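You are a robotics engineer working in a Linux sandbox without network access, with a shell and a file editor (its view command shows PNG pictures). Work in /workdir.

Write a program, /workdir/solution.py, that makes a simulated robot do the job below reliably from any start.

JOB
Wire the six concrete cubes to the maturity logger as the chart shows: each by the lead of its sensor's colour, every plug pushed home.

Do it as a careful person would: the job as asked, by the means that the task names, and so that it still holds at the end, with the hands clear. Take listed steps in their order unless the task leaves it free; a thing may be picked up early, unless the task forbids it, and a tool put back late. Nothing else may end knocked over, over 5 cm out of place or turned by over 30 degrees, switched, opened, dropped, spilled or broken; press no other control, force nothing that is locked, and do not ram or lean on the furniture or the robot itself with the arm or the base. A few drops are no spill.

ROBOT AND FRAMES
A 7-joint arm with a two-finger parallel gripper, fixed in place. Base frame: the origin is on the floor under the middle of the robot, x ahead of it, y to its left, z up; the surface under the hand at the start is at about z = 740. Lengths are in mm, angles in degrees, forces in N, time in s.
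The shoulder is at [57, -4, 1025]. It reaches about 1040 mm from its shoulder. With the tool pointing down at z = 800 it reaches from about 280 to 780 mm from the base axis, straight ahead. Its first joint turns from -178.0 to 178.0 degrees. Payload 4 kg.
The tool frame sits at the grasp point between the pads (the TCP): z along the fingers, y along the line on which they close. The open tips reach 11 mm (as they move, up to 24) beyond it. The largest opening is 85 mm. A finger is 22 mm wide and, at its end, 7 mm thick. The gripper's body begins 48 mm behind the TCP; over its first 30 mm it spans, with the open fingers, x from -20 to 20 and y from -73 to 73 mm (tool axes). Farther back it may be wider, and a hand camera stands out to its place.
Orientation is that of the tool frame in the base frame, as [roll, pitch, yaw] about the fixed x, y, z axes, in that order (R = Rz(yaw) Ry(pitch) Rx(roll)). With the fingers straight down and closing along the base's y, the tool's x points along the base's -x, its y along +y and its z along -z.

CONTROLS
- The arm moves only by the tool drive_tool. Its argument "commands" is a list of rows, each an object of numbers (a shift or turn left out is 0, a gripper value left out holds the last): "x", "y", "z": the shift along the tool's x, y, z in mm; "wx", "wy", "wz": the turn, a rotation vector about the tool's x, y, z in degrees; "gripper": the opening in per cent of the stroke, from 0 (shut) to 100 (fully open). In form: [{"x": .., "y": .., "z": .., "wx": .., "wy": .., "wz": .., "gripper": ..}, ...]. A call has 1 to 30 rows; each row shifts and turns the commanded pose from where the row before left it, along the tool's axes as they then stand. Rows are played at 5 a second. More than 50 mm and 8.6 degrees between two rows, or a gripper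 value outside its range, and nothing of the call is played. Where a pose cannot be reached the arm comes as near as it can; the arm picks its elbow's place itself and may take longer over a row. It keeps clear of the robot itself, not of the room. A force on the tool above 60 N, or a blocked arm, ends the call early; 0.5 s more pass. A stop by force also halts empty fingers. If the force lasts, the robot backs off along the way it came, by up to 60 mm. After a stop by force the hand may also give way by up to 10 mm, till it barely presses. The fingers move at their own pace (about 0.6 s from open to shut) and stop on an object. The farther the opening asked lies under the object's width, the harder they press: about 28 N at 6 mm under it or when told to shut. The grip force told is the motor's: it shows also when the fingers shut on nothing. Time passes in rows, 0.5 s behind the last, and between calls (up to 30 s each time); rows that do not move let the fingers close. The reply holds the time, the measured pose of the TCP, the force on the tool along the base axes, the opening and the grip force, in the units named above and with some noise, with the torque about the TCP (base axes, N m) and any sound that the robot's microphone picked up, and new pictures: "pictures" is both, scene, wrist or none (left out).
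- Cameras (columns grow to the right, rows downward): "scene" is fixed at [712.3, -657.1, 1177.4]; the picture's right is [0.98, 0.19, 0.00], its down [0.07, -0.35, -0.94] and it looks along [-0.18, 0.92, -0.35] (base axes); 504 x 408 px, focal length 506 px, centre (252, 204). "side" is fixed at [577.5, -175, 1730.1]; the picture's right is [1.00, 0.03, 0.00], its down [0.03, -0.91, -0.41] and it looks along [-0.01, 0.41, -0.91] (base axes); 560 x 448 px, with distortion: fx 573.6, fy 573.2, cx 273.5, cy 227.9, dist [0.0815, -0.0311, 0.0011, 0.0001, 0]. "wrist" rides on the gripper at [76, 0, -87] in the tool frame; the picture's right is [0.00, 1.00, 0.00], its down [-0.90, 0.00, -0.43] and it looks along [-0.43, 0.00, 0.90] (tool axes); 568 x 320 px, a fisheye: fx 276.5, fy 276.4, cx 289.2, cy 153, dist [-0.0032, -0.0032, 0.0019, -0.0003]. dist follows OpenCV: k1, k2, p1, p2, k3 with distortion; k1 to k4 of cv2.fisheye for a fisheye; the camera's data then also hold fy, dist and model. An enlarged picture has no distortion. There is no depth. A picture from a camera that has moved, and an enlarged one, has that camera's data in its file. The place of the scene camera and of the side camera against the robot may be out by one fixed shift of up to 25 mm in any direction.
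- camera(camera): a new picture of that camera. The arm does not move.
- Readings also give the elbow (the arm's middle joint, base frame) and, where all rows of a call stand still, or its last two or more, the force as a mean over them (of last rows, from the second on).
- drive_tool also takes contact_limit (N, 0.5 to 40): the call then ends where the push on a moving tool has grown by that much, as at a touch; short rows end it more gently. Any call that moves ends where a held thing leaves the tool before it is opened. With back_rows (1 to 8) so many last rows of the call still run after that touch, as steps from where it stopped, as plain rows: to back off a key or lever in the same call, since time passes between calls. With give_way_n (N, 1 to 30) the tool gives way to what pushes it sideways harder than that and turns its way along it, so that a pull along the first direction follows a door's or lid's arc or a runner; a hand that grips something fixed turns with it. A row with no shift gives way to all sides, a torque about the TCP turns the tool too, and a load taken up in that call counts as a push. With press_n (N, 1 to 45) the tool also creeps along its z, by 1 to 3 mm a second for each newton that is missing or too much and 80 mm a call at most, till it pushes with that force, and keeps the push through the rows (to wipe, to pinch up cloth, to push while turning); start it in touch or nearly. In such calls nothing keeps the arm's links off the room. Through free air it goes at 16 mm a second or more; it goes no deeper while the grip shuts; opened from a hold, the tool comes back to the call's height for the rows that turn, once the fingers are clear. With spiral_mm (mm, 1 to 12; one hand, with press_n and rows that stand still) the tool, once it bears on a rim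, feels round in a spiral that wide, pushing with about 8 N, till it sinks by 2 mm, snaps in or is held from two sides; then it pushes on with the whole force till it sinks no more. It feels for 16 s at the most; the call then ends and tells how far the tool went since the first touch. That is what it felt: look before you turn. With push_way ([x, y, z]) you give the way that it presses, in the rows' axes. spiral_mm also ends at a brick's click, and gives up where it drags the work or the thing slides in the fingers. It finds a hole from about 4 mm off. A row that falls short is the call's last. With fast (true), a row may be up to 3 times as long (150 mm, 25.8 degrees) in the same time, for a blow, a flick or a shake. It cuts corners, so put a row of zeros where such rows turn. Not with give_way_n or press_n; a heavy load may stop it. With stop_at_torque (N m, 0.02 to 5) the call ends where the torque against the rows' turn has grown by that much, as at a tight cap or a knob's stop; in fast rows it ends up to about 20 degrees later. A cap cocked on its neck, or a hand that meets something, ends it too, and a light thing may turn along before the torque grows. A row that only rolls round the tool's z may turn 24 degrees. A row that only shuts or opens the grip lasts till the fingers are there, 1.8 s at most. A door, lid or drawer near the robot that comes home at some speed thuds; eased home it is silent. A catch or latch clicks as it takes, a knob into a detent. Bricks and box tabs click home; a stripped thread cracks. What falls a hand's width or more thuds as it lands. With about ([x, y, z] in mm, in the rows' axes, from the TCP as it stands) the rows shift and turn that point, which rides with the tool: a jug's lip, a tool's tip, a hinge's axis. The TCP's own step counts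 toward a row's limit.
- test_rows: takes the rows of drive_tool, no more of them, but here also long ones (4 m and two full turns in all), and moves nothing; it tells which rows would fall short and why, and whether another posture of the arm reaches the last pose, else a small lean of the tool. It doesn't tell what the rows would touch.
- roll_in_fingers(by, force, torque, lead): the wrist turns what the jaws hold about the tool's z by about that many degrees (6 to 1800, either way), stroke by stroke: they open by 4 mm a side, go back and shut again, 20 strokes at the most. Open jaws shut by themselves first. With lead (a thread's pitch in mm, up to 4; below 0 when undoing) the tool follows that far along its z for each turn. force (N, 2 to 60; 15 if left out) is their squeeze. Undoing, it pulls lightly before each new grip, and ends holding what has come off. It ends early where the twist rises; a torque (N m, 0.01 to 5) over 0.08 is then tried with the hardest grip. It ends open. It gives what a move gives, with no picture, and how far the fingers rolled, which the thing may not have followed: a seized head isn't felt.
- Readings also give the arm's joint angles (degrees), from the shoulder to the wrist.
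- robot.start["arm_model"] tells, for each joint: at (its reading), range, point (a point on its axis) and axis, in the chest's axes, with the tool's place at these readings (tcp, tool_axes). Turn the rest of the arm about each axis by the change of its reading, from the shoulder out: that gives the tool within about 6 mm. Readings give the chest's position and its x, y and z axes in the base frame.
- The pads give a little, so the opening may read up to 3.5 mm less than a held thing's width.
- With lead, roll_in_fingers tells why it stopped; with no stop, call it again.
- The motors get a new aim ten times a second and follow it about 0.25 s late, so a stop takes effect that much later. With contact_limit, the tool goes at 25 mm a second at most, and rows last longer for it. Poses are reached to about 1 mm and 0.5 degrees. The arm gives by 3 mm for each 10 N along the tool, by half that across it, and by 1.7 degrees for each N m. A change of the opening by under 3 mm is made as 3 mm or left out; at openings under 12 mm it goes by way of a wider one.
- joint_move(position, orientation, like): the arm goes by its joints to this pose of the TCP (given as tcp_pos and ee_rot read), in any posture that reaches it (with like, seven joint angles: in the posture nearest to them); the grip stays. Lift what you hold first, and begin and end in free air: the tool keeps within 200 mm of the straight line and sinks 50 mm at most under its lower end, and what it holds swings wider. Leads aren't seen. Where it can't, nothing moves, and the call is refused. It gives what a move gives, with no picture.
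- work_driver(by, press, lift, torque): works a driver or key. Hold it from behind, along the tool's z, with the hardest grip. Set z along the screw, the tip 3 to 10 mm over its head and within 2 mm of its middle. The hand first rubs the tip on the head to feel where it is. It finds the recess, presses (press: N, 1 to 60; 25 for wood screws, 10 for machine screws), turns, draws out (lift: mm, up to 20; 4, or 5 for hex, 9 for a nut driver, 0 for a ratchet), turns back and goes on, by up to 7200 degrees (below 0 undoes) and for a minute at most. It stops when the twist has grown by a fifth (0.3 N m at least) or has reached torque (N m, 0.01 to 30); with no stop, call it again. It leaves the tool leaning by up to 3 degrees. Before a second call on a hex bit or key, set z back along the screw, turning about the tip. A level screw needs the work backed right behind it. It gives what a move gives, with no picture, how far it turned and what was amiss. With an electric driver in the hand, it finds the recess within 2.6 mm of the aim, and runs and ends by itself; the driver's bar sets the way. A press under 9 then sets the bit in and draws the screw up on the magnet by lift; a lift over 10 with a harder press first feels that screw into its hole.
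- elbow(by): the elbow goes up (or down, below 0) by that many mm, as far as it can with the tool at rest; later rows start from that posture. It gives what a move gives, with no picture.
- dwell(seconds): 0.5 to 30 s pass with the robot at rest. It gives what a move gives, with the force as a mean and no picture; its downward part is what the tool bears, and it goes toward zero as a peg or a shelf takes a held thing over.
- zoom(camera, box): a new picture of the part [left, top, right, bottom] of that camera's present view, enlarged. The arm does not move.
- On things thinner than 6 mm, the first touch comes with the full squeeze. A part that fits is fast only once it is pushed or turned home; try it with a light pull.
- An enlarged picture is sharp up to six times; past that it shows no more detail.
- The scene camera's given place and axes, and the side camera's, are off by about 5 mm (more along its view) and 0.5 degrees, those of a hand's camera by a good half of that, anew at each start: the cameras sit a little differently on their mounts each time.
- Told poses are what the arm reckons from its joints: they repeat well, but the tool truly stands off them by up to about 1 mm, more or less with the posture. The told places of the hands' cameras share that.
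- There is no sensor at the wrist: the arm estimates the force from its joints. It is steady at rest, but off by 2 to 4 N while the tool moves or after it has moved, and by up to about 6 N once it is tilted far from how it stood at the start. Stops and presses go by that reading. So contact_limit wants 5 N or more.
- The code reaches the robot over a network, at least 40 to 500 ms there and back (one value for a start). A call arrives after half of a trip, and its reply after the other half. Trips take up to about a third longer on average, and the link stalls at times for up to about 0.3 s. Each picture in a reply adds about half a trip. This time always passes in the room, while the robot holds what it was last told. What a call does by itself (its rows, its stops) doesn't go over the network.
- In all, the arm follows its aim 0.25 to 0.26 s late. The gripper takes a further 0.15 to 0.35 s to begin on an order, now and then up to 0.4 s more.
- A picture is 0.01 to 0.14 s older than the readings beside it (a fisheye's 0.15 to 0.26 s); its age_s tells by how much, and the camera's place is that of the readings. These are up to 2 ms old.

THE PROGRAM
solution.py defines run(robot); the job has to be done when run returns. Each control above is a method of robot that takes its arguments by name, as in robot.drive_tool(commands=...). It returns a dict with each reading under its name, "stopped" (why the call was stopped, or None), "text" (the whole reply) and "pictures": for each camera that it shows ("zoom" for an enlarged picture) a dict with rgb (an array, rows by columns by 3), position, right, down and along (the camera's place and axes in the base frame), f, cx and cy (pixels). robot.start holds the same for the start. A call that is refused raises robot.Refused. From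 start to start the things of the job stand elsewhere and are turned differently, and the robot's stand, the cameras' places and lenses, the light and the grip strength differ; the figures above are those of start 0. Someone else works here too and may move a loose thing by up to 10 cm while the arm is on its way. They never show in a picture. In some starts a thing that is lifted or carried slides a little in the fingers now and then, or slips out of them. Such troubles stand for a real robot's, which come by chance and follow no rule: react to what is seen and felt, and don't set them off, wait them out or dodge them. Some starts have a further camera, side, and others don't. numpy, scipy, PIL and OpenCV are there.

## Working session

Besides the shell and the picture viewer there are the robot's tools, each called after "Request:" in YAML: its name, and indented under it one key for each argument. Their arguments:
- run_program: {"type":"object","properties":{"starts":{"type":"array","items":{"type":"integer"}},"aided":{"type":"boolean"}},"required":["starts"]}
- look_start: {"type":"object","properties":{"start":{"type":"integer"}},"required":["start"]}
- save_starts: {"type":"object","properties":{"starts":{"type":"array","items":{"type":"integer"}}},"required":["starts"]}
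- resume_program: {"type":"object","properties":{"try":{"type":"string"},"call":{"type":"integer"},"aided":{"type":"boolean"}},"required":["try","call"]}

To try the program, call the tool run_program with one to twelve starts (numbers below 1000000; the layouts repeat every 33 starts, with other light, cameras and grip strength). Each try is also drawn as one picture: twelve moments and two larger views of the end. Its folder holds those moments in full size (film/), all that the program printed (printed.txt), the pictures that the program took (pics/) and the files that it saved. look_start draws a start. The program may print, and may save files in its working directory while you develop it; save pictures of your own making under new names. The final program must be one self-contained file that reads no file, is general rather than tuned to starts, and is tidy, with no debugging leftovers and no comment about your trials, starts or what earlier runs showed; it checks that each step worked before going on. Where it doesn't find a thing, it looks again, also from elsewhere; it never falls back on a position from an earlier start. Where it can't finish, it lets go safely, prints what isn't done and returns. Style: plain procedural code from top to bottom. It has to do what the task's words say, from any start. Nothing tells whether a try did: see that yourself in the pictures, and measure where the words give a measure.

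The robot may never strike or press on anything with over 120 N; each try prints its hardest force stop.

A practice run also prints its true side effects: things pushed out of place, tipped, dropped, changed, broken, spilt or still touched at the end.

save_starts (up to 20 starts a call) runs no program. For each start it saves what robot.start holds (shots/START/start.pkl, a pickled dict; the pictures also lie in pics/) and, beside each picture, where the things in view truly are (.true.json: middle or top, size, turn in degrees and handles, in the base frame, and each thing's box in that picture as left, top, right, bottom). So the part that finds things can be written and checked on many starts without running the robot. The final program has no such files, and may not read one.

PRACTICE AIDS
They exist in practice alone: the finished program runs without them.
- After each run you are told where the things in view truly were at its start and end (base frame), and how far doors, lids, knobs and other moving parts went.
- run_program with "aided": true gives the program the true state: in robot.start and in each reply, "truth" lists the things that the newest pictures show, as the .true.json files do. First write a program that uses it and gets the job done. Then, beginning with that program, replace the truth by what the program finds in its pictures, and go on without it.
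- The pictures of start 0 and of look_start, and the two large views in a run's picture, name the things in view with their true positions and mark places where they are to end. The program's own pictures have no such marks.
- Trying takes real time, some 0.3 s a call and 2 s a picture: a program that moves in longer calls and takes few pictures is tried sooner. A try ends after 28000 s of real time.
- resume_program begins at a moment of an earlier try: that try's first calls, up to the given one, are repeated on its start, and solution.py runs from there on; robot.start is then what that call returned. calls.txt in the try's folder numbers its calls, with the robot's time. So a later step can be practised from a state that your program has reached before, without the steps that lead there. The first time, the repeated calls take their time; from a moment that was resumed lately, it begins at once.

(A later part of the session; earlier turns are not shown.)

```bash
cd /workdir; cat dev/p1_core.py
```

```text
"""Wire six concrete cubes to the maturity logger as its chart shows."""
from itertools import product

import cv2
import numpy as np
from scipy.optimize import least_squares, linear_sum_assignment, minimize
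from scipy.spatial.distance import cdist
from scipy.spatial.transform import Rotation

# Sizes of the things on the bench, in mm.
BENCH_Z = 740.0
LOGGER_TOP = BENCH_Z + 51.3
CUBE_SIDE = 100.0
CUBE_TOP = BENCH_Z + CUBE_SIDE
SENSOR_TOP = CUBE_TOP + 15.3
SENSOR_RADIUS = 18.7
RING_RADIUS = 8.7
HOLE_RADIUS = 2.3
SOCKET_PITCH = 33.0
PLUG_RADIUS = 6.0
PLUG_Z = BENCH_Z + PLUG_RADIUS
BOOT_RADIUS = 3.8
BOOT_END, BARREL_BACK, BARREL_FRONT, PIN_TIP = -26.0, -18.0, 12.0, 26.0  # from the plug's middle
CHART_SIZE = (430.0, 305.0)
CHART_LEAN = 30.0
CHART_ROWS = 229.0 - 32.8 * np.arange(6)
SWATCH_COLUMN, SWATCH_SIZE, DIGIT_COLUMN = -64.0, (60.0, 18.0), 127.0
UP = np.array([0.0, 0.0, 1.0])
POST = (np.array([-90.0, 200.0, 1000.0]), np.eye(3), np.array([50.0, 50.0, 1000.0]))  # on the robot's stand
BENCH = (UP * BENCH_Z / 2, np.eye(3), np.array([2000.0, 2000.0, BENCH_Z / 2]))

# The hand, in mm and degrees.
CAMERA_PLACE = np.array([76.0, 0.0, -87.0])
PAD_HALF, PAD_END = 11.0, 23.1
OPENING = 24.0
PICK_TILT = 50.0
HOVER = 55.0
CARRY_HEIGHT = 870.0
POKES = [(0, 0), (2, 0), (-2, 0), (1, 2), (-1, -2), (1, -2), (-1, 2), (4, 0), (-4, 0), (3, 2), (-3, -2), (3, -2), (-3, 2),
         (6, 0), (-6, 0), (0, 4), (0, -4)]  # where to feel for a hole: along the hand's facing and across it
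PUSHES = [(18, 0, 0), (30, 0, 0), (36, 0, 0), (38, -3, 0), (40, 3, 0), (42, 0, -3), (44, 0, 3), (46, -5, 0), (48, 5, 0),
          (50, 0, -5), (50, 0, 5), (52, 0, 0)]  # forces in N on a plug: down, along the hand's facing and across it
GIVE = 0.45  # mm that the arm gives for each N
SWIVELS, FLIPS = np.tile(np.arange(-60, 61, 15.0), 2), np.repeat([0, 180], 9)  # the arm's postures for one pose
ROUGH_HAND = np.array([(10, 0, 22, 22), (0, 25, 0, 24), (0, -25, 0, 24), (0, 48, -50, 26), (0, -48, -50, 26), (0, 0, -60, 35),
                       (-35, 0, -88, 26), (78, 0, -88, 22), (58, 0, -150, 40), (0, 0, -125, 44), (0, 0, -185, 44),
                       (0, 0, -245, 44), (0, 0, -310, 60)], float)  # balls [x, y, z, radius] that cover the hand

# Views in which to look for plugs: along the row, away from the robot, the camera's distance and the least score.
SEARCH_VIEWS = [(0, 175, 380, 0.5), (-180, 200, 330, 0.5), (180, 200, 330, 0.5), (0, 220, 300, 0.33), (0, 100, 280, 0.33),
                (-260, 160, 330, 0.33), (260, 160, 330, 0.33), (-420, 160, 330, 0.4), (420, 160, 330, 0.4)]

# Each lead colour's hue, how far that may be off, and the saturation under which it isn't that colour.
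HUES = {"red": (2, 10, 0.35), "yellow": (56, 11, 0.36), "green": (130, 28, 0.25),
        "blue": (214, 18, 0.3), "purple": (277, 24, 0.25)}
COLOURS = [*HUES, "white"]

# The digits 1 to 6 as pen strokes.
DIGITS = [[(1, 4), (5, 1), (5, 15), (1, 15), (9, 15)],
          [(1, 4), (3, 1), (7, 1), (9, 4), (8, 7), (2, 12), (1, 15), (9, 15)],
          [(1, 4), (3, 1), (7, 1), (9, 4), (5, 8), (9, 11), (7, 15), (3, 15), (1, 12)],
          [(7, 15), (7, 1), (1, 11), (9, 11)],
          [(8, 1), (2, 1), (1, 8), (5, 6), (9, 9), (8, 14), (4, 15), (1, 13)],
          [(9, 3), (6, 1), (2, 3), (1, 10), (3, 15), (7, 15), (9, 11), (7, 7), (1, 9)]]


# ---------------------------------------------------------------- geometry

def wrap(degrees):
    return (degrees + 180.0) % 360.0 - 180.0


def heading(vector):
    vector = np.asarray(vector, float)
    return np.degrees(np.arctan2(vector[..., 1], vector[..., 0]))


def level(degrees):
    """The horizontal unit vector with this heading."""
    angle = np.radians(degrees)
    return np.stack([np.cos(angle), np.sin(angle), np.zeros_like(angle)], -1)


def hand_axes(pose):
    """The tool's axes for poses [x, y, z, facing, tilt, roll].

    The camera's side of the hand points to the heading 'facing'; 'tilt' swings the
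    fingers towards that heading and 'roll' leans the hand sideways about it.
    """
    pose = np.asarray(pose, float)
    angles = np.stack([pose[..., 3], pose[..., 5], -pose[..., 4]], -1)
    return Rotation.from_euler("ZXY", angles, degrees=True).as_matrix() * [1, -1, -1]


def pose_with(point, place, facing, tilt, roll=0.0):
    """The poses that put a point given in the tool's frame at a place."""
    angles = np.stack(np.broadcast_arrays(facing, tilt, roll), -1).astype(float)
    pose = np.concatenate([np.zeros_like(angles), angles], -1)
    pose[..., :3] = place - (hand_axes(pose) @ np.asarray(point, float)[..., None])[..., 0]
    return pose


def shifted(pose, by):
    pose = np.array(pose, float)
    pose[..., :3] += by
    return pose


def pose_from(place, axes):
    angles = Rotation.from_matrix(axes * [1, -1, -1]).as_euler("ZXY", degrees=True)
    return np.concatenate([place, angles[..., [0, 2, 1]] * [1, -1, 1]], -1)


def present_pose(job):
    reading = job["reading"]
    return pose_from(reading["tcp_pos"], Rotation.from_euler("xyz", reading["ee_rot"], degrees=True).as_matrix())


def in_base(poses, points):
    """Where points given in the tool's frame are, for each pose."""
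    return poses[..., None, :3] + np.asarray(points, float) @ np.swapaxes(hand_axes(poses), -1, -2)


def combinations(*choices):
    """Every combination of the choices, as one flat array for each."""
    return [values.ravel().astype(float) for values in np.meshgrid(*choices)]


def to_bench(job, points):
    """Base frame to bench frame: along the row of sockets, away from the robot, up."""
    return (np.asarray(points, float) - job["origin"]) @ job["bench"]


def from_bench(job, points):
    return np.asarray(points, float) @ job["bench"].T + job["origin"]


# ---------------------------------------------------------------- pictures

def camera_axes(picture):
    return np.array([picture["right"], picture["down"], picture["along"]], float).T


def project(picture, points):
    """The pixels at which points show."""
    seen = (np.asarray(points, float) - picture["position"]) @ camera_axes(picture)
    off_axis = np.maximum(np.hypot(seen[..., 0], seen[..., 1]), 1e-9)
    if picture.get("model") == "fisheye":
        scale = np.arctan2(off_axis, seen[..., 2]) / off_axis
    else:
        scale = 1 / np.maximum(seen[..., 2], 1e-3)
    return seen[..., :2] * (scale * picture["f"])[..., None] + [picture["cx"], picture["cy"]]


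def sight_lines(picture, pixels):
    flat = (np.asarray(pixels, float) - [picture["cx"], picture["cy"]]) / picture["f"]
    if picture.get("model") == "fisheye":
        angle = np.maximum(np.linalg.norm(flat, axis=-1, keepdims=True), 1e-9)
        lines = np.concatenate([flat * np.sin(angle) / angle, np.cos(angle)], -1)
    else:
        lines = np.concatenate([flat, np.ones_like(flat[..., :1])], -1)
    lines = lines @ camera_axes(picture).T
    return lines / np.linalg.norm(lines, axis=-1, keepdims=True)


def at_height(picture, pixels, z):
    """The points at height z that show at these pixels."""
    lines = sight_lines(picture, pixels)
    return picture["position"] + lines * (z - picture["position"][2]) / lines[..., 2:]


def sample(picture, points, image=None):
    """The picture's colours at a grid of points; NaN outside the picture."""
    pixels = (project(picture, points) - 0.5).astype(np.float32)
    image = picture["rgb"] if image is None else image
    return cv2.remap(image.astype(np.float32), pixels[..., 0], pixels[..., 1], cv2.INTER_LINEAR,
                     borderMode=cv2.BORDER_CONSTANT, borderValue=(np.nan,) * 4)


def plane_grid(centre, right, down, half_width, half_height, step):
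    """A grid of points on a plane, in rows and columns like a picture of it."""
    across = np.arange(-round(half_width / step), round(half_width / step) + 1) * step
    along = np.arange(-round(half_height / step), round(half_height / step) + 1) * step
    return centre + across[None, :, None] * right + along[:, None, None] * down


def top_grid(centre, half, step, facing=0.0):
    return plane_grid(centre, level(facing), level(facing - 90), half, half, step)


def corrected(picture, error):
    """The picture with the hand camera's mounting error taken out."""
    axes = camera_axes(picture)
    turned = axes @ Rotation.from_rotvec(error[3:], degrees=True).as_matrix()
    return dict(picture, position=np.array(picture["position"]) + axes @ error[:3],
                right=turned[:, 0], down=turned[:, 1], along=turned[:, 2])


def close_up(job, centre, radius):
    """An enlarged picture, by the hand camera, of a ball round a place."""
    note(job, job["robot"].dwell(seconds=0.5))
    lens, pose = job["lens"], present_pose(job)
    axes = hand_axes(pose)
    in_tool = (np.asarray(centre, float) - pose[:3]) @ axes
    column, row = project(lens, in_tool)
    half = lens["f"] * np.arctan(radius / np.linalg.norm(in_tool - lens["position"]))
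    height, width = lens["rgb"].shape[:2]
    half = min(max(half, 30.0), height / 2)
    column, row = np.clip(column, half, width - half), np.clip(row, half, height - half)
    box = [float(v) for v in (column - half, row - half, column + half, row + half)]
    picture = job["robot"].zoom(camera="wrist", box=box)["pictures"]["zoom"]
    keep(job, picture)  # DEV
    return corrected(picture, job["camera error"])


def lens_in_tool(job):
    """The hand camera's plain picture, with its place and axes in the tool's frame."""
    picture, pose = job["reading"]["pictures"]["wrist"], present_pose(job)
    axes = hand_axes(pose)
    lens = dict(picture, position=(np.array(picture["position"]) - pose[:3]) @ axes)
    for name in ("right", "down", "along"):
        lens[name] = np.array(picture[name]) @ axes
    return lens


# ---------------------------------------------------------------- reach and room

def arm_sizes(start):
    model = start["arm_model"]
    points = np.array(model["point"]) + start["chest position"]
    tcp = np.array(model["tcp"]) + start["chest position"]
    return {"shoulder": np.array([points[0, 0], points[0, 1], points[1, 2]]),
            "upper": np.linalg.norm(points[3] - points[1]),
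            "fore": np.linalg.norm(points[5] - points[3]),
            "hand": np.linalg.norm(tcp - points[5]),
            "range": np.array(model["range"])}


def turned(axis, angles):
    """The matrices of turns about the y or z axis."""
    cos, sin = np.cos(np.radians(angles)), np.sin(np.radians(angles))
    one, nil = np.ones_like(cos), np.zeros_like(cos)
    rows = [[cos, nil, sin], [nil, one, nil], [-sin, nil, cos]] if axis == "y" else [[cos, -sin, nil], [sin, cos, nil], [nil, nil, one]]
    return np.moveaxis(np.array(rows), (0, 1), (-2, -1))


def ball_joint(axes):
    """The angles about z, y and z that give these axes."""
    return np.degrees([np.arctan2(axes[..., 1, 2], axes[..., 0, 2]), np.arccos(np.clip(axes[..., 2, 2], -1, 1)),
                       np.arctan2(axes[..., 2, 1], -axes[..., 2, 0])])


def postures(job, poses):
    """For each pose and each posture of elbow and wrist: the joint angles, and their least distance from a limit."""
    arm, poses = job["arm"], np.atleast_2d(poses)[:, None]
    axes = hand_axes(poses[:, 0])[:, None]
    wrist = poses[..., :3] - arm["hand"] * axes[..., 2] - arm["shoulder"]
    span, upper, fore = np.linalg.norm(wrist, axis=-1), arm["upper"], arm["fore"]
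    bend = np.arccos(np.clip((span ** 2 - upper ** 2 - fore ** 2) / (2 * upper * fore), -1, 1))
    rise, bend = np.degrees([np.arctan2(fore * np.sin(bend), upper + fore * np.cos(bend)), bend])
    upper_axes = (turned("z", heading(wrist)) @ turned("y", np.degrees(np.arccos(wrist[..., 2] / span)))
                  @ turned("z", SWIVELS) @ turned("y", -rise))
    swing, lean, twist = ball_joint(upper_axes)
    back = np.abs(wrap(swing - heading(wrist))) > 90
    roll, flex, spin = ball_joint(np.swapaxes(upper_axes @ turned("y", bend), -1, -2) @ axes * [-1, -1, 1])
    joints = np.stack([wrap(swing + 180 * back), np.where(back, -lean, lean), wrap(180 * back - twist), bend + 0 * twist,
                       wrap(FLIPS - roll), np.where(FLIPS, -flex, flex), wrap(FLIPS - spin)], -1)
    spare = np.minimum(joints - arm["range"][:, 0], arm["range"][:, 1] - joints).min(-1)
    elbow_room = room_for((arm["shoulder"] + upper * upper_axes[..., 2])[..., None, :], 110, job["walls"])
    return joints, np.minimum.reduce([spare, joints[..., 3] - 15, flex - 10, elbow_room / 4 + 2])


def spare_at(job, poses, heights=(0.0,)):
    """For each pose and posture, the least distance from a limit while the hand rises by these heights."""
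    joints, spares = zip(*[postures(job, shifted(poses, UP * height)) for height in heights])
    jumps = np.ptp(joints, axis=0).max(-1) > 90
    return np.minimum(np.min(spares, 0), 20) - 0.06 * np.abs(SWIVELS) - 20 * jumps


def poses_at(job, joints):
    """The poses that rows of joint angles give."""
    arm = job["arm"]
    upper = Rotation.from_euler("ZYZ", joints[:, :3] * [1, 1, -1], degrees=True)
    fore = upper * Rotation.from_euler("Y", joints[:, 3:4], degrees=True)
    axes = (fore * Rotation.from_euler("ZYZ", joints[:, 4:] * [-1, 1, -1], degrees=True)).as_matrix() * [-1, -1, 1]
    wrist = arm["shoulder"] + arm["upper"] * upper.apply(UP) + arm["fore"] * fore.apply(UP)
    return pose_from(wrist + arm["hand"] * axes[:, :, 2], axes)


def hand_balls(opening):
    """Balls [x, y, z, radius] in the tool's frame that cover the hand."""
    inner = opening / 2
    balls = [(x, inner + 3.5, z, 3.5) for x in (-7.5, 0, 7.5) for z in (19.5, 12, 4, -4, -11)]
    balls += [(x, inner + 10, z, 4) for x in (-6, 6) for z in (13, 4, -5)]
    for part in np.linspace(0, 1, 6):
        balls += [(x, (inner + 20) * (1 - part) + 61 * part, -20 - 42 * part, 7) for x in (-8, 8)]
        balls += [(x, (inner + 6) * (1 - part) + 14 * part, -20 - 45 * part, 7) for x in (-13, 13)]
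    balls += [(0, 45, -70, 14), (0, 22, -72, 20)]
    balls += [(-45, 9, z, 11) for z in (-74, -86, -98)] + [(60, 30, -154, 20)]
    balls += [(x, -y, z, radius) for x, y, z, radius in balls]
    balls += [(80, 0, -84, 19), (55, 0, -99, 10), (60, 0, -154, 20)]
    balls += [(27 * np.cos(a), 27 * np.sin(a), -94, 11) for a in np.arange(12) * np.pi / 6]
    balls += [(0, 0, z, 42) for z in range(-125, -280, -30)] + [(0, 0, -310, 60)]
    return np.array(balls, float)


def block(centre, facing, size, lean=0.0):
    """An obstacle: a box with its middle, its axes and half its size."""
    axes = Rotation.from_euler("ZX", [facing, -lean], degrees=True).as_matrix()
    return np.asarray(centre, float), axes, np.asarray(size, float) / 2


def room_for(points, radii, blocks):
    """The least gap between each set of balls and the obstacles."""
    gap = np.full(points.shape[:-2], np.inf)
    for centre, axes, half in blocks:
        beyond = np.abs((points - centre) @ axes) - half
        distance = np.linalg.norm(np.maximum(beyond, 0), axis=-1) + np.minimum(beyond.max(-1), 0)
        gap = np.minimum(gap, (distance - radii).min(-1))
    return gap


def hand_room(job, poses, opening, more=()):
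    """For each pose, the hand's gap to the things on the bench and to the bench itself."""
    balls = hand_balls(opening)
    points = in_base(np.atleast_2d(poses), balls[:, :3])
    gap = room_for(points, balls[:, 3], [*job["obstacles"].values(), *more])
    behind_pads = balls[:, 2] < -15
    above_bench = (points[:, behind_pads, 2] - balls[behind_pads, 3]).min(1) - BENCH_Z
    return np.minimum(gap, above_bench)


def rough_room(job, poses):
    """For each pose, roughly the hand's gap to the bench, the things on it and the leads that stand up from them."""
    return room_for(in_base(poses, ROUGH_HAND[:, :3]), ROUGH_HAND[:, 3], [*job["obstacles"].values(), *job["cables"].values(), BENCH])


def room_between(job, ones, others, count):
    """The hand's least gap while the joints move evenly from each of some postures to each of the others."""
    return rough_room(job, poses_at(job, np.linspace(ones, others, count).reshape(-1, 7))).reshape(count, -1).min(0)


def bench_block(job, low, high):
    """An obstacle between two corners given in the bench's frame."""
    return block(from_bench(job, np.add(low, high) / 2), job["angle"], np.subtract(high, low))


# ---------------------------------------------------------------- moving

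def note(job, reading):
    job["reading"] = reading
    job["clicks"] += str(reading.get("heard")).count("snap")
    return reading


def line_of_poses(start, goal, step):
    change = goal - start
    change[3] = wrap(change[3])
    count = max(np.linalg.norm(change[:3]) / step, (np.linalg.norm(change[3:5]) + abs(change[5])) / 7.5, 1)
    return start + np.linspace(0, 1, int(np.ceil(count)) + 1)[1:, None] * change


def rows_through(start, poses):
    poses = np.vstack([start, poses])
    axes = hand_axes(poses)
    back = axes[:-1].transpose(0, 2, 1)
    shifts = (back @ np.diff(poses[:, :3], axis=0)[:, :, None])[:, :, 0]
    turns = Rotation.from_matrix(back @ axes[1:]).as_rotvec(degrees=True)
    return [dict(zip(("x", "y", "z", "wx", "wy", "wz"), map(float, row))) for row in np.c_[shifts, turns]]


def miss(job, goal):
    """How far the hand is from poses, with a degree counted as 2 mm."""
    pose = present_pose(job)
    angle = Rotation.from_matrix(hand_axes(pose).T @ hand_axes(goal)).magnitude()
    return np.linalg.norm(pose[:3] - goal[..., :3], axis=-1) + 2 * np.degrees(angle)


def go(job, *goals, opening=None, step=40.0, **options):
    """Drive in straight lines through poses; True if nothing stopped the arm."""
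    starts = [present_pose(job), *goals]
    rows = rows_through(starts[0], np.vstack([line_of_poses(*ends, step) for ends in zip(starts, goals)])) + [{"x": 0.0}]
    if opening is not None:
        rows[0]["gripper"] = float(opening / 0.85)
    for first in range(0, len(rows), 30):
        if note(job, job["robot"].drive_tool(commands=rows[first:first + 30], **options))["stopped"]:
            return False
    return True


def set_fingers(job, opening):
    rows = [{"gripper": float(opening / 0.85)}, {"x": 0.0}, {"x": 0.0}]
    return note(job, job["robot"].drive_tool(commands=rows))["gripper_width"]


def stages_between(job, start, goal, turn, berth):
    """Poses on the way to a goal, which keeps a berth behind the row of sockets till it is near its ends."""
    ends = to_bench(job, [start[:3], goal[:3]]) if berth else np.array([start[:3], goal[:3]])
    towards = np.clip((ends[::-1, 0] - ends[:, 0]) / 3, -60, 60)
    behind = [[end[0] + shift, berth, end[2]] for end, shift in zip(ends, towards) if berth and end[1] < berth - 30]
    corners = from_bench(job, [ends[0], *behind, ends[1]]) if berth else ends
    run = np.r_[0, np.cumsum(np.linalg.norm(np.diff(corners[:, :2], axis=0), axis=1))]
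    change = goal - start
    change[3] = turn
    parts = np.linspace(0, 1, int(max(run[-1] / 45, np.abs(change[3:]).max() / 14)) + 3)
    stages = start + parts[:, None] * change
    stages[:, :2] = np.transpose([np.interp(parts * run[-1], run, values) for values in corners[:, :2].T])
    return stages


def route(job, starts, start_costs, stages, least_height, onward):
    """The cheapest ways from some postures through stages to above the last one: for each posture there, its cost and way.

    Each stage may be raised, tilted or moved in or out, and the wrist may flip at it where the hand has room to swing.
    """
    lift, tilt, outward = combinations([0, 35, 70, 110, 160, 220], [0, -20, 20, -40, 40], [0, -50, 50, -110])
    aside = 0.04 * np.abs(tilt) + 0.03 * np.abs(outward)
    twin = np.roll(np.arange(len(lift) * len(FLIPS)).reshape(len(lift), -1), len(FLIPS) // 2, 1).ravel()
    ways, totals = np.array(starts, float)[:, None], np.array(start_costs, float)
    for number, stage in enumerate(stages):
        poses = shifted(np.tile(stage, (len(lift), 1)), outward[:, None] * level(heading(stage[:3] - job["arm"]["shoulder"])))
        poses[:, 2], poses[:, 4] = np.maximum(stage[2], least_height + lift), stage[4] + tilt
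        joints, spare = postures(job, poses)
        room = rough_room(job, poses)
        costs = np.maximum(25 - room, 0) + 3 * np.maximum(8 - room, 0) + 0.015 * lift + aside * (30 if number == 0 else 1)
        costs = costs[:, None] + 0.01 * np.abs(SWIVELS)
        if number == len(stages) - 1:
            spare = np.minimum(spare, spare_at(job, stage, [0, -onward]))
            jumps = np.abs(joints - postures(job, stage)[0]).max(-1) > 90
            costs += np.maximum(14 - spare, 0) + 5000 * (jumps | (aside[:, None] > 0))
        costs, joints = (costs + np.maximum(7 - spare, 0) + 200 * np.maximum(2 - spare, 0)).ravel(), joints.reshape(-1, 7)

        alive = totals < totals.min() + 200
        sums = totals[alive, None] + cdist(ways[alive, -1], joints, "sqeuclidean") / 400
        ways, totals = np.concatenate([ways[alive][sums.argmin(0)], joints[:, None]], 1), sums.min(0) + costs
        spin = np.abs((joints - joints[twin]) @ [0, 0, 0, 0, 1, 0, 1])
        by_flip = totals[twin] + costs + 25 + joints[:, 5] ** 2 / 40 + spin / 3
        flips = np.nonzero((by_flip < np.minimum(totals, totals.min() + 200)))[0]
        if len(flips):
            flips = flips[room_between(job, joints[twin[flips]], joints[flips], 7) > 25]
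        ways[flips], totals[flips] = ways[twin[flips]], by_flip[flips]
        ways = np.concatenate([ways, joints[:, None]], 1)
    best = totals.reshape(len(lift), -1).argmin(0) * len(FLIPS) + np.arange(len(FLIPS))
    return totals[best], ways[best]


def corners_of(job, way):
    """As few of a way's postures as keep the hand near it, and as clear, when the joints move evenly between them."""
    way = np.vstack([np.linspace(one, other, int(np.abs(other - one).max() / 40) + 2)[:-1]
                     for one, other in zip(way, way[1:]) if np.any(one != other)] + [way[-1:]])
    poses, first, corners = poses_at(job, way), 0, []
    room = np.minimum(rough_room(job, poses), 30)
    while first < len(way) - 1:
        for last in range(len(way) - 1, first, -1):
            passed = poses_at(job, np.linspace(way[first], way[last], 30))
            gaps = cdist(passed[:, :3], np.vstack(np.linspace(poses[first:last, :3], poses[first + 1:last + 1, :3], 6)))
            if max(gaps.min(0).max(), gaps.min(1).max()) < 25 and np.abs(way[last] - way[first]).max() < 130:
                if np.all(rough_room(job, passed) > room[first + gaps.argmin(1) % (last - first)] - 12):
                    break
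        corners.append(way[last])
        first = last
    return corners


def ways_to(job, start, starts, start_costs, goal, with_lead, least_height, onward):
    """For each posture above a goal, the cost of the best way there and its joint angles.

    A lead in tow is kept behind the row of sockets, and is not wound round the hand, where that can be done.
    """
    turn, found = wrap(goal[3] - start[3]), []
    other_turn = turn - np.copysign(360, turn)
    choices = [(turn, 130, 0), (turn, 80, 40), (other_turn, 130, 100), (turn, 0, 150)] if with_lead else [(turn, 0, 0), (other_turn, 0, 10)]
    for turn, berth, toll in choices:
        if all(costs.min() > toll + 30 for costs, _ in found):
            found.append(route(job, starts, start_costs + toll, stages_between(job, start, goal, turn, berth), least_height, onward))
    best = np.argmin([costs for costs, _ in found], 0)
    return np.min([costs for costs, _ in found], 0), [found[choice][1][posture] for posture, choice in enumerate(best)]


def travel(job, goal, least_height=830.0, onward=0.0, later_costs=0.0):
    """Go up, over and down to a pose from which the hand is to go so far on down; True if it got there."""
    costs, ways = ways_to(job, present_pose(job), [job["reading"]["joint angles"]], np.zeros(1), goal, holding(job), least_height, onward)
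    way = ways[np.argmin(costs + later_costs)]
    log(job, "  way", costs.min(), np.min(costs + later_costs), "n", len(corners_of(job, way)), "turn", wrap(np.diff(poses_at(job, way)[:, 3])).sum(), "flips", int((np.abs(np.diff(way[:, 4])) > 170).sum()), "top", poses_at(job, way)[:, 2].max(), "q", way[-1].round())  # DEV
    for joints in corners_of(job, way):
        pose = poses_at(job, joints[None])[0]
        angles = Rotation.from_matrix(hand_axes(pose)).as_euler("xyz", degrees=True)
        try:
            reading = note(job, job["robot"].joint_move(position=pose[:3].tolist(), orientation=angles.tolist(), like=joints.tolist()))
        except job["robot"].Refused:
            log(job, "  REFUSED", pose, joints, np.round(job["reading"]["joint angles"]))  # DEV
            continue
        if np.abs(reading["joint angles"] - joints).max() > 25: log(job, "  OFF", np.round(reading["joint angles"]), joints.round())  # DEV
        if reading["stopped"]:
            log(job, "  STOPPED", reading["stopped"], pose)  # DEV
            return False
    if np.linalg.norm(present_pose(job)[:2] - goal[:2]) > 40:
        return False
    if miss(job, goal) > 2 and not go(job, goal):
        log(job, "  DOWN", job["reading"]["stopped"])  # DEV
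        return False
    if miss(job, goal) > 5: log(job, "  MISS", present_pose(job) - goal, job["reading"]["wrist_force"])  # DEV
    return miss(job, goal) < 10


def holding(job):
    return 8 < job["reading"]["gripper_width"] and job["reading"]["gripper_force"] > 5


def look_at(job, target, distance, radius, slope=0.0, facing=None):
    """A picture of a place from about this distance and slope off the vertical."""
    facing = heading(target - job["arm"]["shoulder"]) if facing is None else facing
    turn, lean, farther = combinations(np.arange(-90, 91, 15), np.arange(-30, 46, 5), [0, 40, 80, 140])
    aim = CAMERA_PLACE + (distance + farther)[:, None] * [-np.sin(np.radians(18)), 0, np.cos(np.radians(18))]
    poses = pose_with(aim, target, facing + turn, slope + lean + 18)
    cost = np.abs(lean) + 0.1 * np.abs(turn) + 0.15 * farther + 20 * np.maximum(6 - spare_at(job, poses).max(1), 0)
    cost += 5 * np.maximum(30 - hand_room(job, poses, 85, job["cables"].values()), 0)
    if miss(job, poses[cost.argmin()]) > 5:
        travel(job, poses[cost.argmin()])
    if job["reading"]["gripper_width"] < 80:
        set_fingers(job, 85)
    return close_up(job, target, radius)
```

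```bash
cd /workdir; cat dev/p2_see.py dev/p3_things.py dev/p4_chart.py dev/p5_plugs.py dev/p6_survey.py
```

```text
# ---------------------------------------------------------------- seeing the logger

def orange_places(pictures):
    """Places where the pictures show the logger's orange, the largest patch first."""
    found = []
    for picture in pictures:
        hsv = cv2.cvtColor(cv2.GaussianBlur(picture["rgb"], (3, 3), 0), cv2.COLOR_RGB2HSV)
        mask = cv2.morphologyEx(cv2.inRange(hsv, (8, 150, 60), (20, 255, 255)), cv2.MORPH_OPEN, np.ones((3, 3)))
        count, _, stats, middles = cv2.connectedComponentsWithStats(mask)
        for i in range(1, count):
            if sight_lines(picture, middles[i])[2] < -0.1:
                place = at_height(picture, middles[i], (BENCH_Z + LOGGER_TOP) / 2)
                area = stats[i, cv2.CC_STAT_AREA] * (np.linalg.norm(place - picture["position"]) / picture["f"]) ** 2
                if 250 < np.hypot(*place[:2]) < 850:
                    found.append((area, place))
    return [place for _, place in sorted(found, key=lambda item: -item[0])]


def socket_row(picture, near, half, angles):
    """The best match for six white rings in a row: its score, middle and heading."""
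    grid = top_grid(np.array([*near[:2], LOGGER_TOP]), half, 1.0)
    grey = np.nan_to_num(sample(picture, grid).mean(2))
    radius = np.hypot(*np.mgrid[-13:14, -13:14])
    ring = cv2.GaussianBlur(((radius > 2.5) & (radius < RING_RADIUS)).astype(np.float32), (0, 0), 0.8)
    match = np.pad(cv2.matchTemplate(grey, ring, cv2.TM_CCOEFF_NORMED), 13)
    match = cv2.dilate(np.clip(match, 0, 1), np.ones((3, 3)))
    best = (0.0, near, 0.0)
    for angle in angles:
        steps = np.round((np.arange(6)[:, None] - 2.5) * SOCKET_PITCH * level(-angle)[[1, 0]]).astype(int)
        score = np.mean([np.roll(match, step, (0, 1)) for step in steps], 0)
        if score.max() > best[0]:
            best = (score.max(), grid.reshape(-1, 3)[score.argmax()], angle)
    return best


def fit_circle(picture, near, radius, leeway):
    """A level circular edge of about this radius: its middle, its radius and the share of it seen."""
    spokes = level(np.arange(0, 360, 5.0))
    step = 0.15
    centre = np.array(near, float)
    for band in (leeway, leeway / 2, 1.2):
        radii = radius + np.arange(-band, band + step, step)
        colours = sample(picture, centre + spokes[:, None] * radii[None, :, None])
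        colours = cv2.GaussianBlur(colours, (9, 1), 1.5)
        edges = np.nan_to_num(np.linalg.norm(np.gradient(colours, axis=1), axis=2))
        clear = edges.max(1) > max(1.0, 0.2 * np.percentile(edges.max(1), 80))
        if clear.sum() < 20:
            return centre, radius, 0.0
        points = spokes[clear, :2] * radii[edges.argmax(1)][clear, None]
        fit = least_squares(lambda c: np.linalg.norm(points - c[:2], axis=1) - c[2], [0, 0, radius],
                            loss="cauchy", f_scale=0.25)
        centre[:2] += fit.x[:2]
    return centre, fit.x[2], np.sum(np.abs(fit.fun) < 0.4) / len(spokes)


def socket_places(middle, angle):
    return middle + (np.arange(6)[:, None] - 2.5) * SOCKET_PITCH * level(angle)


def ring_sighting(picture, middle, angle):
    """Which of the logger's rings show clearly, and at which pixels."""
    score, seen, _ = socket_row(picture, middle, 110, [angle])
    guess = seen if score > 0.6 and np.linalg.norm(seen - middle) < 15 else middle
    fits = [fit_circle(picture, place, RING_RADIUS, 4) for place in socket_places(guess, angle)]
    clear = [k for k, (_, radius, share) in enumerate(fits) if share > 0.6 and abs(radius - RING_RADIUS) < 0.7]
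    return picture, clear, project(picture, np.array([fit[0] for fit in fits]))[clear]


def fit_logger(sightings, middle, angle):
    """The hand camera's mounting error and the logger's middle and heading, from several views."""
    def misfit(unknown):
        places = socket_places(unknown[6:9], unknown[9])
        errors = [unknown[:3] / [3, 3, 5], unknown[3:6] / 0.25, [(unknown[8] - LOGGER_TOP) / 0.1]]
        for picture, clear, pixels in sightings:
            if clear:
                scale = np.linalg.norm(middle - picture["position"]) / picture["f"]
                off = (project(corrected(picture, unknown[:6]), places[clear]) - pixels) * scale
                errors += [off.mean(0) / 0.6, 2 * np.arcsinh((off - off.mean(0)).ravel() / 0.3)]
        return np.concatenate(errors)

    fit = least_squares(misfit, np.r_[np.zeros(6), middle, angle])
    return fit.x[:6], fit.x[6:9], fit.x[9]


# ---------------------------------------------------------------- colours and outlines

def ramp(value, low, high):
    return np.clip((value - low) / (high - low), 0, 1)


def colour_shares(rgb, usual):
    """How much each pixel looks like each lead colour, and like black; 'usual' is the bench's brightness."""
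    hue, saturation, value = np.moveaxis(cv2.cvtColor(rgb.astype(np.float32), cv2.COLOR_RGB2HSV), -1, 0)
    lit = ramp(value / usual, 0.3, 0.45)
    shares = {name: lit * ramp(np.abs(wrap(hue - own)), width + 8, width) * ramp(saturation, pale, pale + 0.12)
              for name, (own, width, pale) in HUES.items()}
    shares["white"] = ramp(saturation, 0.17, 0.09) * ramp(value / usual, 0.7, 0.9)
    shares["black"] = ramp(value / usual, 0.62, 0.42) * ramp(saturation, 0.55, 0.4)
    return shares


def edge_directions(colours):
    """For each pixel the doubled angle of its edge, as a complex number of size 1 where the edge is clear."""
    colours = cv2.GaussianBlur(np.log(colours + 20), (0, 0), 0.8)
    slope = np.nan_to_num(np.gradient(colours, axis=1) - 1j * np.gradient(colours, axis=0))
    return (slope ** 2).sum(2) / ((np.abs(slope) ** 2).sum(2) + 6e-4)


def outline_match(edges, outline, normals):
    """How well an outline, given in pixels to the right and up, fits at each pixel."""
    reach = int(np.abs(outline).max()) + 2
    kernel = np.zeros((2 * reach + 1,) * 2, complex)
    columns, rows = np.round(outline[:, :2] * [1, -1]).astype(int).T + reach
    np.add.at(kernel, (rows, columns), np.exp(2j * np.radians(normals)) / len(outline))
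    return (cv2.filter2D(edges.real.copy(), -1, kernel.real.copy(), borderType=cv2.BORDER_CONSTANT)
            + cv2.filter2D(edges.imag.copy(), -1, kernel.imag.copy(), borderType=cv2.BORDER_CONSTANT))


def peaks(score, least, apart):
    """The rows and columns of a map's peaks, the highest first."""
    score = score.astype(np.float32)
    rows, columns = np.nonzero((score >= cv2.dilate(score, np.ones((apart, apart)))) & (score > least))
    order = np.argsort(-score[rows, columns])
    return rows[order], columns[order]


# ---------------------------------------------------------------- seeing the cubes

def sensors_in(picture, near, half):
    """The sensors round a place: discs with a dark hole. Each has its score, place and colour."""
    grid = top_grid(np.array([*near[:2], SENSOR_TOP]), half, 1.0)
    colours = sample(picture, grid)
    around = np.arange(0, 360, 3.0)
    disc = outline_match(edge_directions(colours), SENSOR_RADIUS * level(around), around)
    value = np.nan_to_num(colours.max(2))
    hole = 1 - cv2.erode(value, np.ones((5, 5))) / (cv2.blur(value, (17, 17)) + 1)
    score = disc * (0.6 + 0.4 * ramp(hole, 0.1, 0.35))
    found = []
    for row, column in zip(*peaks(score, 0.4, 41)):
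        face = grid[row, column] + level(around)[:, None] * np.arange(8, 16)[:, None]
        rgb = np.nanmedian(sample(picture, face), (0, 1))
        found.append({"score": score[row, column], "place": grid[row, column], "rgb": rgb})
    return found


def colour_misfits(rgb):
    """How far a colour is from each lead colour."""
    hue, saturation, _ = cv2.cvtColor(np.float32([[rgb]]), cv2.COLOR_RGB2HSV)[0, 0]
    misfits = {name: abs(wrap(hue - own)) / 30 + 2 * ramp(saturation, 0.25, 0.05) for name, (own, _, _) in HUES.items()}
    misfits["white"] = 8 * saturation
    return np.array([misfits[name] for name in COLOURS])


def cube_under(picture, sensor, angle):
    """The obstacle that the cube under a sensor makes, found by the edges of its top."""
    grid = top_grid(np.array([*sensor[:2], CUBE_TOP]), 95, 1.0)
    edges = edge_directions(sample(picture, grid))
    best = (-1.0, None, None)
    for facing in angle + np.arange(-44, 45, 2.0):
        normals = np.repeat(facing + np.arange(4) * 90, 45)
        outline = CUBE_SIDE / 2 * level(normals) + np.tile(np.arange(-44, 45, 2), 4)[:, None] * level(normals + 90)
        score = outline_match(edges, outline, normals)[75:116, 75:116]
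        if score.max() > best[0]:
            best = (score.max(), grid[75:116, 75:116].reshape(-1, 3)[score.argmax()], facing)
    return block(best[1] - UP * CUBE_SIDE / 2, best[2], [CUBE_SIDE] * 3)


def hole_near(picture, near, leeway):
    """The socket's dark hole near a place, and how well it matches."""
    step, reach = 0.2, 35
    grid = top_grid(near, leeway + reach * step, step)
    value = np.nan_to_num(sample(picture, grid).max(2))
    dark = np.hypot(*np.mgrid[-reach:reach + 1, -reach:reach + 1]) * step < HOLE_RADIUS
    match = cv2.matchTemplate(-value, cv2.GaussianBlur(dark.astype(np.float32), (0, 0), 2), cv2.TM_CCOEFF_NORMED)
    return grid[reach:-reach, reach:-reach].reshape(-1, 3)[match.argmax()], match.max()


# ---------------------------------------------------------------- reading the chart

def oblongs(mask):
    """The left and right ends, in pixels, of the three largest oblong patches in a mask."""
    mask = cv2.morphologyEx(mask.astype(np.uint8), cv2.MORPH_OPEN, np.ones((7, 7)))
    found = []
    for outline in sorted(cv2.findContours(mask, cv2.RETR_EXTERNAL, cv2.CHAIN_APPROX_NONE)[0], key=len, reverse=True):
        box = cv2.minAreaRect(outline)
        if cv2.contourArea(outline) > 0.7 * np.prod(box[1]) and 2 < max(box[1]) / min(box[1]) < 7:
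            corners = np.array(sorted(cv2.boxPoints(box).tolist())) + 0.5
            found.append(corners.reshape(2, 2, 2).mean(1))
    return found[:3]


def swatches_in(picture):
    """The chart's coloured swatches, top row first: one oblong of each colour, in a close column."""
    shares = colour_shares(picture["rgb"], np.median(picture["rgb"].max(2)))
    columns = [np.array(column) for column in product(*[oblongs(shares[name] > 0.5) for name in HUES])]
    if not columns:
        return []
    column = min(columns, key=lambda ends: ends[:, :, 0].std(0).sum() + 0.2 * ends[:, :, 1].std(0).sum())
    return sorted(zip(HUES, column), key=lambda item: item[1][:, 1].mean())


def on_chart(stand, right, up):
    """Points on the chart, whose lower edge has its middle and heading in 'stand'."""
    axes = Rotation.from_euler("ZX", [stand[2], -CHART_LEAN], degrees=True).as_matrix()
    right, up = np.broadcast_arrays(right, up)
    return np.array([stand[0], stand[1], BENCH_Z]) + right[..., None] * axes[:, 0] + up[..., None] * axes[:, 2]


def glyph(ink):
    """A mask of a digit, cut to its outline and brought to a common size."""
    left, top, width, height = cv2.boundingRect(ink)
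    cut = cv2.resize(ink[top:top + height, left:left + width].astype(np.float32), (16, 24), interpolation=cv2.INTER_AREA)
    cut = cv2.GaussianBlur(cut, (0, 0), 1.0)
    return (cut - cut.mean()).ravel() / (cut.std() * np.sqrt(cut.size) + 1e-9)


def read_chart(picture, angle):
    """Each colour's channel and where the chart stands; None if it doesn't read clearly."""
    swatches = swatches_in(picture)
    if not swatches:
        return None
    pixels = np.array([ends for _, ends in swatches])
    ends = SWATCH_COLUMN + np.array([-0.5, 0.5]) * SWATCH_SIZE[0]
    guess = [*at_height(picture, pixels[-1, 0], BENCH_Z + CHART_ROWS[-1])[:2], angle]
    fits = [least_squares(lambda stand: (project(picture, on_chart(stand, ends, np.delete(CHART_ROWS, gap)[:, None]))
                                         - pixels).ravel(), guess) for gap in range(6)]
    white_row = int(np.argmin([fit.cost for fit in fits]))
    stand, names = fits[white_row].x, [name for name, _ in swatches]
    names.insert(white_row, "white")

    glyphs = []
    for height in CHART_ROWS:
        cell = on_chart(stand, DIGIT_COLUMN + np.arange(-40, 40, 0.5), height - np.arange(-24, 24, 0.5)[:, None])
        grey = np.nan_to_num(sample(picture, cell).mean(2))
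        ink = (grey < (np.median(grey) + np.percentile(grey, 1)) / 2).astype(np.uint8)
        _, labels, stats, middles = cv2.connectedComponentsWithStats(ink)
        tall = [i for i in range(1, len(stats)) if 32 < stats[i, cv2.CC_STAT_HEIGHT] < 70]
        if not tall:
            return None
        glyphs.append(glyph((labels == min(tall, key=lambda i: np.linalg.norm(middles[i] - [80, 48]))).astype(np.uint8)))
    drawn = [glyph(cv2.polylines(np.zeros((110, 80), np.uint8), [np.int32(pen) * 5 + 12], False, 1, 13)) for pen in DIGITS]
    likeness = np.array(glyphs) @ np.array(drawn).T
    rows, digits = linear_sum_assignment(-likeness)
    if likeness[rows, digits].min() < 0.6 or fits[white_row].cost > 200:
        return None
    return {name: int(digit) + 1 for name, digit in zip(names, digits)}, stand


# ---------------------------------------------------------------- seeing the plugs

def patch(back, front, inner, outer):
    """Points [along, across] on both sides of a plug's axis."""
    across = np.arange(inner, outer + 0.1)
    return np.stack(np.meshgrid(np.arange(back, front + 0.1), np.r_[-across, across]), -1).reshape(-1, 2)


PLUG_PATTERN = {"barrel": patch(BARREL_BACK + 1, BARREL_FRONT - 1, 0.5, 5),
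                "beside": np.vstack([patch(BARREL_BACK, BARREL_FRONT, 7, 9), patch(BARREL_FRONT + 1, BARREL_FRONT + 4, 3, 7),
                                     patch(BARREL_BACK - 4, BARREL_BACK - 1, 0.5, 7)]),
                "boot": patch(BOOT_END + 2, BARREL_BACK - 1, 0.5, 2),
                "beside boot": patch(BOOT_END, BARREL_BACK - 2, 6, 8)}


def plug_score(mean_over, own, black):
    """How much like a plug something is, from the means of two maps over the parts of the pattern."""
    body = mean_over(own, "barrel") - mean_over(own, "beside")
    boot = mean_over(black, "boot") - 0.6 * mean_over(black, "beside boot")
    return body * (0.5 + 0.5 * np.clip(boot, 0, 1))


def shares_of(picture):
    return colour_shares(picture["rgb"], np.percentile(picture["rgb"].max(2), 65))


def score_at(picture, own, black, place, pin):
    """The score for a plug at a place, with its pin along a direction."""
    across = np.cross(pin, place - picture["position"])
    axes = np.array([pin, across / np.linalg.norm(across)])
    return plug_score(lambda image, part: np.nan_to_num(sample(picture, place + PLUG_PATTERN[part][None] @ axes, image)).mean(),
                      own, black)


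def plugs_in(picture, colour, near, half):
    """The plugs of a colour that lie level round a place, the clearest first."""
    shares = shares_of(picture)
    grid = top_grid(near, half, 1.0)
    own, black = (np.nan_to_num(sample(picture, grid, shares[name])) for name in (colour, "black"))
    headings = np.arange(0, 360, 10.0)
    scores = []
    for way in headings:
        def mean_over(image, part):
            columns, rows = np.round(PLUG_PATTERN[part] @ level(np.array([way, way + 90]))[:, :2] * [1, -1]).astype(int).T + 28
            kernel = np.zeros((57, 57), np.float32)
            np.add.at(kernel, (rows, columns), 1 / len(rows))
            return cv2.filter2D(image, -1, kernel, borderType=cv2.BORDER_CONSTANT)
        scores.append(plug_score(mean_over, own, black))

    found = []
    for row, column in list(zip(*peaks(np.max(scores, 0), 0.2, 15)))[:5]:
        start = np.array([*grid[row, column, :2], headings[np.argmax([score[row, column] for score in scores])]])
        fit = minimize(lambda p: -score_at(picture, shares[colour], shares["black"], np.array([*p[:2], near[2]]), level(p[2])),
                       start, method="Nelder-Mead",
                       options={"initial_simplex": start + np.diag([1.0, 1.0, 4.0, 0.0])[:, :3], "xatol": 0.1, "fatol": 0.01})
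        found.append({"colour": colour, "score": -fit.fun, "place": np.array([*fit.x[:2], near[2]]), "heading": fit.x[2]})
    return sorted(found, key=lambda plug: -plug["score"])


def grip_seen(picture, pose, held):
    """How a plug sits in the fingers now, by its barrel's two rims: it may have slid along or swung between the pads."""
    slide, swing = combinations(np.arange(-12, 12.1, 0.2), np.arange(-24, 24.1))
    pins = Rotation.from_euler("y", swing[:, None], degrees=True).apply(held["pin"])
    middles = held["middle"] - 9 * held["pin"] + (9 + slide[:, None]) * pins
    colours = cv2.GaussianBlur(np.log(picture["rgb"] + np.float32(20)), (0, 0), 1.2)
    edges = np.sqrt(np.linalg.norm(np.gradient(colours, axis=0), axis=2))
    around = np.radians(np.arange(-50, 51, 10))[:, None]
    arcs = np.sin(around) * [0, 1, 0] + np.cos(around) * np.cross([0, 1, 0], pins)[:, None]

    def edge_at(along, radius):
        rims = (middles + along * pins)[:, None] + radius * arcs
        return np.nan_to_num(sample(picture, rims @ hand_axes(pose).T + pose[:3], edges)).mean(1)

    score = (edge_at(BARREL_FRONT - 0.3, PLUG_RADIUS) - edge_at(BARREL_FRONT - 2.5, PLUG_RADIUS) / 2
             + edge_at(BARREL_BACK + 0.9, BOOT_RADIUS) - edge_at(BARREL_BACK + 4, PLUG_RADIUS) / 2)
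    best = np.argmax(score - 0.004 * np.abs(slide) - 0.004 * np.abs(swing))
    held["fit"] = (round(slide[best], 1), round(swing[best]), round(score[best], 2))  # DEV
    if score[best] < 0.62:
        return held
    if abs(swing[best]) < 6:
        return dict(held, middle=held["middle"] + slide[best] * held["pin"])
    return dict(held, middle=middles[best], pin=pins[best])


# ---------------------------------------------------------------- the survey

def find_logger(job):
    """Find the logger, set the bench's frame by it and measure the hand camera's mounting error."""
    around = [520 * level(way) + UP * LOGGER_TOP for way in (0.0, 35.0, -35.0, 70.0, -70.0)]
    for place in orange_places(job["robot"].start["pictures"].values())[:3] + around:
        place = place + 50 * level(heading(place))
        score, middle, angle = socket_row(look_at(job, place, 380, 300), place, 260, np.arange(0, 180, 1.5))
        if score > 0.7:
            break
    else:
        return False
    if level(angle + 90) @ (middle - job["arm"]["shoulder"]) < 0:
        angle += 180
    place_logger(job, middle, angle)
    bearing = heading(middle - job["arm"]["shoulder"])
    views = ((0, 0, 330), (-100, 0, 230), (-50, -20, 240), (0, 35, 260), (50, -20, 240), (100, 0, 230))
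    sightings = [ring_sighting(look_at(job, middle, distance, 110, slope, bearing + turn), middle, angle)
                 for turn, slope, distance in views]
    job["camera error"], middle, angle = fit_logger(sightings, middle, angle)
    place_logger(job, middle, angle)
    log(job, "logger", score, middle, angle, job["camera error"], [len(s[1]) for s in sightings], to_bench(job, job["arm"]["shoulder"]))  # DEV
    return True


def place_logger(job, middle, angle):
    job.update(origin=middle * [1, 1, 0], angle=angle, bench=np.c_[level(angle), level(angle + 90), UP])
    job["obstacles"].update(logger=bench_block(job, [-106, -50, BENCH_Z], [106, 50, LOGGER_TOP]),
                            feet=bench_block(job, [-12, -70, BENCH_Z], [12, 70, BENCH_Z + 7]),
                            wall=bench_block(job, [-900, -900, 0], [-610, 900, 2000]))
    job["walls"] = [POST, job["obstacles"]["wall"]]
    job["obstacles"]["cubes"] = bench_block(job, [-520, -60, BENCH_Z], [520, 70, SENSOR_TOP])


def place_cube(job, colour, picture, sensor):
    job["sensors"][colour] = hole_near(picture, sensor, 4)[0]
    job["obstacles"][colour, "cube"] = cube_under(picture, job["sensors"][colour], job["angle"])
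    job["obstacles"][colour, "sensor"] = block(job["sensors"][colour] - 8 * UP, job["angle"], [34, 34, 16])


def find_cubes(job):
    """Find the six sensors, tell their colours apart and note where their cubes stand."""
    seen = []
    for along, away, slope in ((-300, 10, 0), (300, 10, 0), (-220, 30, 20), (220, 30, 20), (-420, 60, 10), (420, 60, 10)):
        place = from_bench(job, [along, away, SENSOR_TOP])
        picture = look_at(job, place, 320, 220, slope, job["angle"] + 90)
        for sensor in sensors_in(picture, place, 240):
            if sensor["score"] > 0.55 and hole_near(picture, sensor["place"], 4)[1] > 0.8:
                if all(np.linalg.norm(sensor["place"] - other["place"]) > 50 for other in seen):
                    seen.append(dict(sensor, picture=picture))
        if len(seen) >= 6:
            seen = sorted(seen, key=lambda sensor: -sensor["score"])[:6]
            for sensor, colour in zip(*linear_sum_assignment([colour_misfits(sensor["rgb"]) for sensor in seen])):
                place_cube(job, COLOURS[colour], seen[sensor]["picture"], seen[sensor]["place"])
            del job["obstacles"]["cubes"]
            log(job, "cubes", {c: to_bench(job, p)[:2].round().tolist() for c, p in job["sensors"].items()})  # DEV
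            return True
    return False


def find_cube_again(job, colour):
    """Look for a sensor round the place where it last stood."""
    place = job["sensors"][colour]
    for slope in (0, 25):
        picture = look_at(job, place, 300, 190, slope, job["angle"] + 90)
        for sensor in sensors_in(picture, place, 150):
            if sensor["score"] > 0.45 and COLOURS[colour_misfits(sensor["rgb"]).argmin()] == colour:
                log(job, " cube again", sensor["score"], sensor["place"] - place)  # DEV
                place_cube(job, colour, picture, sensor["place"])
                return


def find_chart(job):
    """Read the chart and note where it stands."""
    for along, distance, slope in ((0, 440, 55), (-120, 400, 60), (120, 400, 60), (0, 550, 50), (0, 360, 65)):
        place = from_bench(job, [along, 410, BENCH_Z + 130])
        found = read_chart(look_at(job, place, distance, 280, slope, job["angle"] + 90), job["angle"])
        if found:
            job["channels"], stand = found
            centre = on_chart(stand, 0.0, CHART_SIZE[1] / 2)
            job["obstacles"]["chart"] = block(centre + 40 * level(stand[2] + 90) - 23 * UP, stand[2],
                                              [CHART_SIZE[0] + 10, 100, CHART_SIZE[1] + 10], CHART_LEAN)
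            log(job, "chart", job["channels"], to_bench(job, [*stand[:2], 0]))  # DEV
            return True
    return False
```

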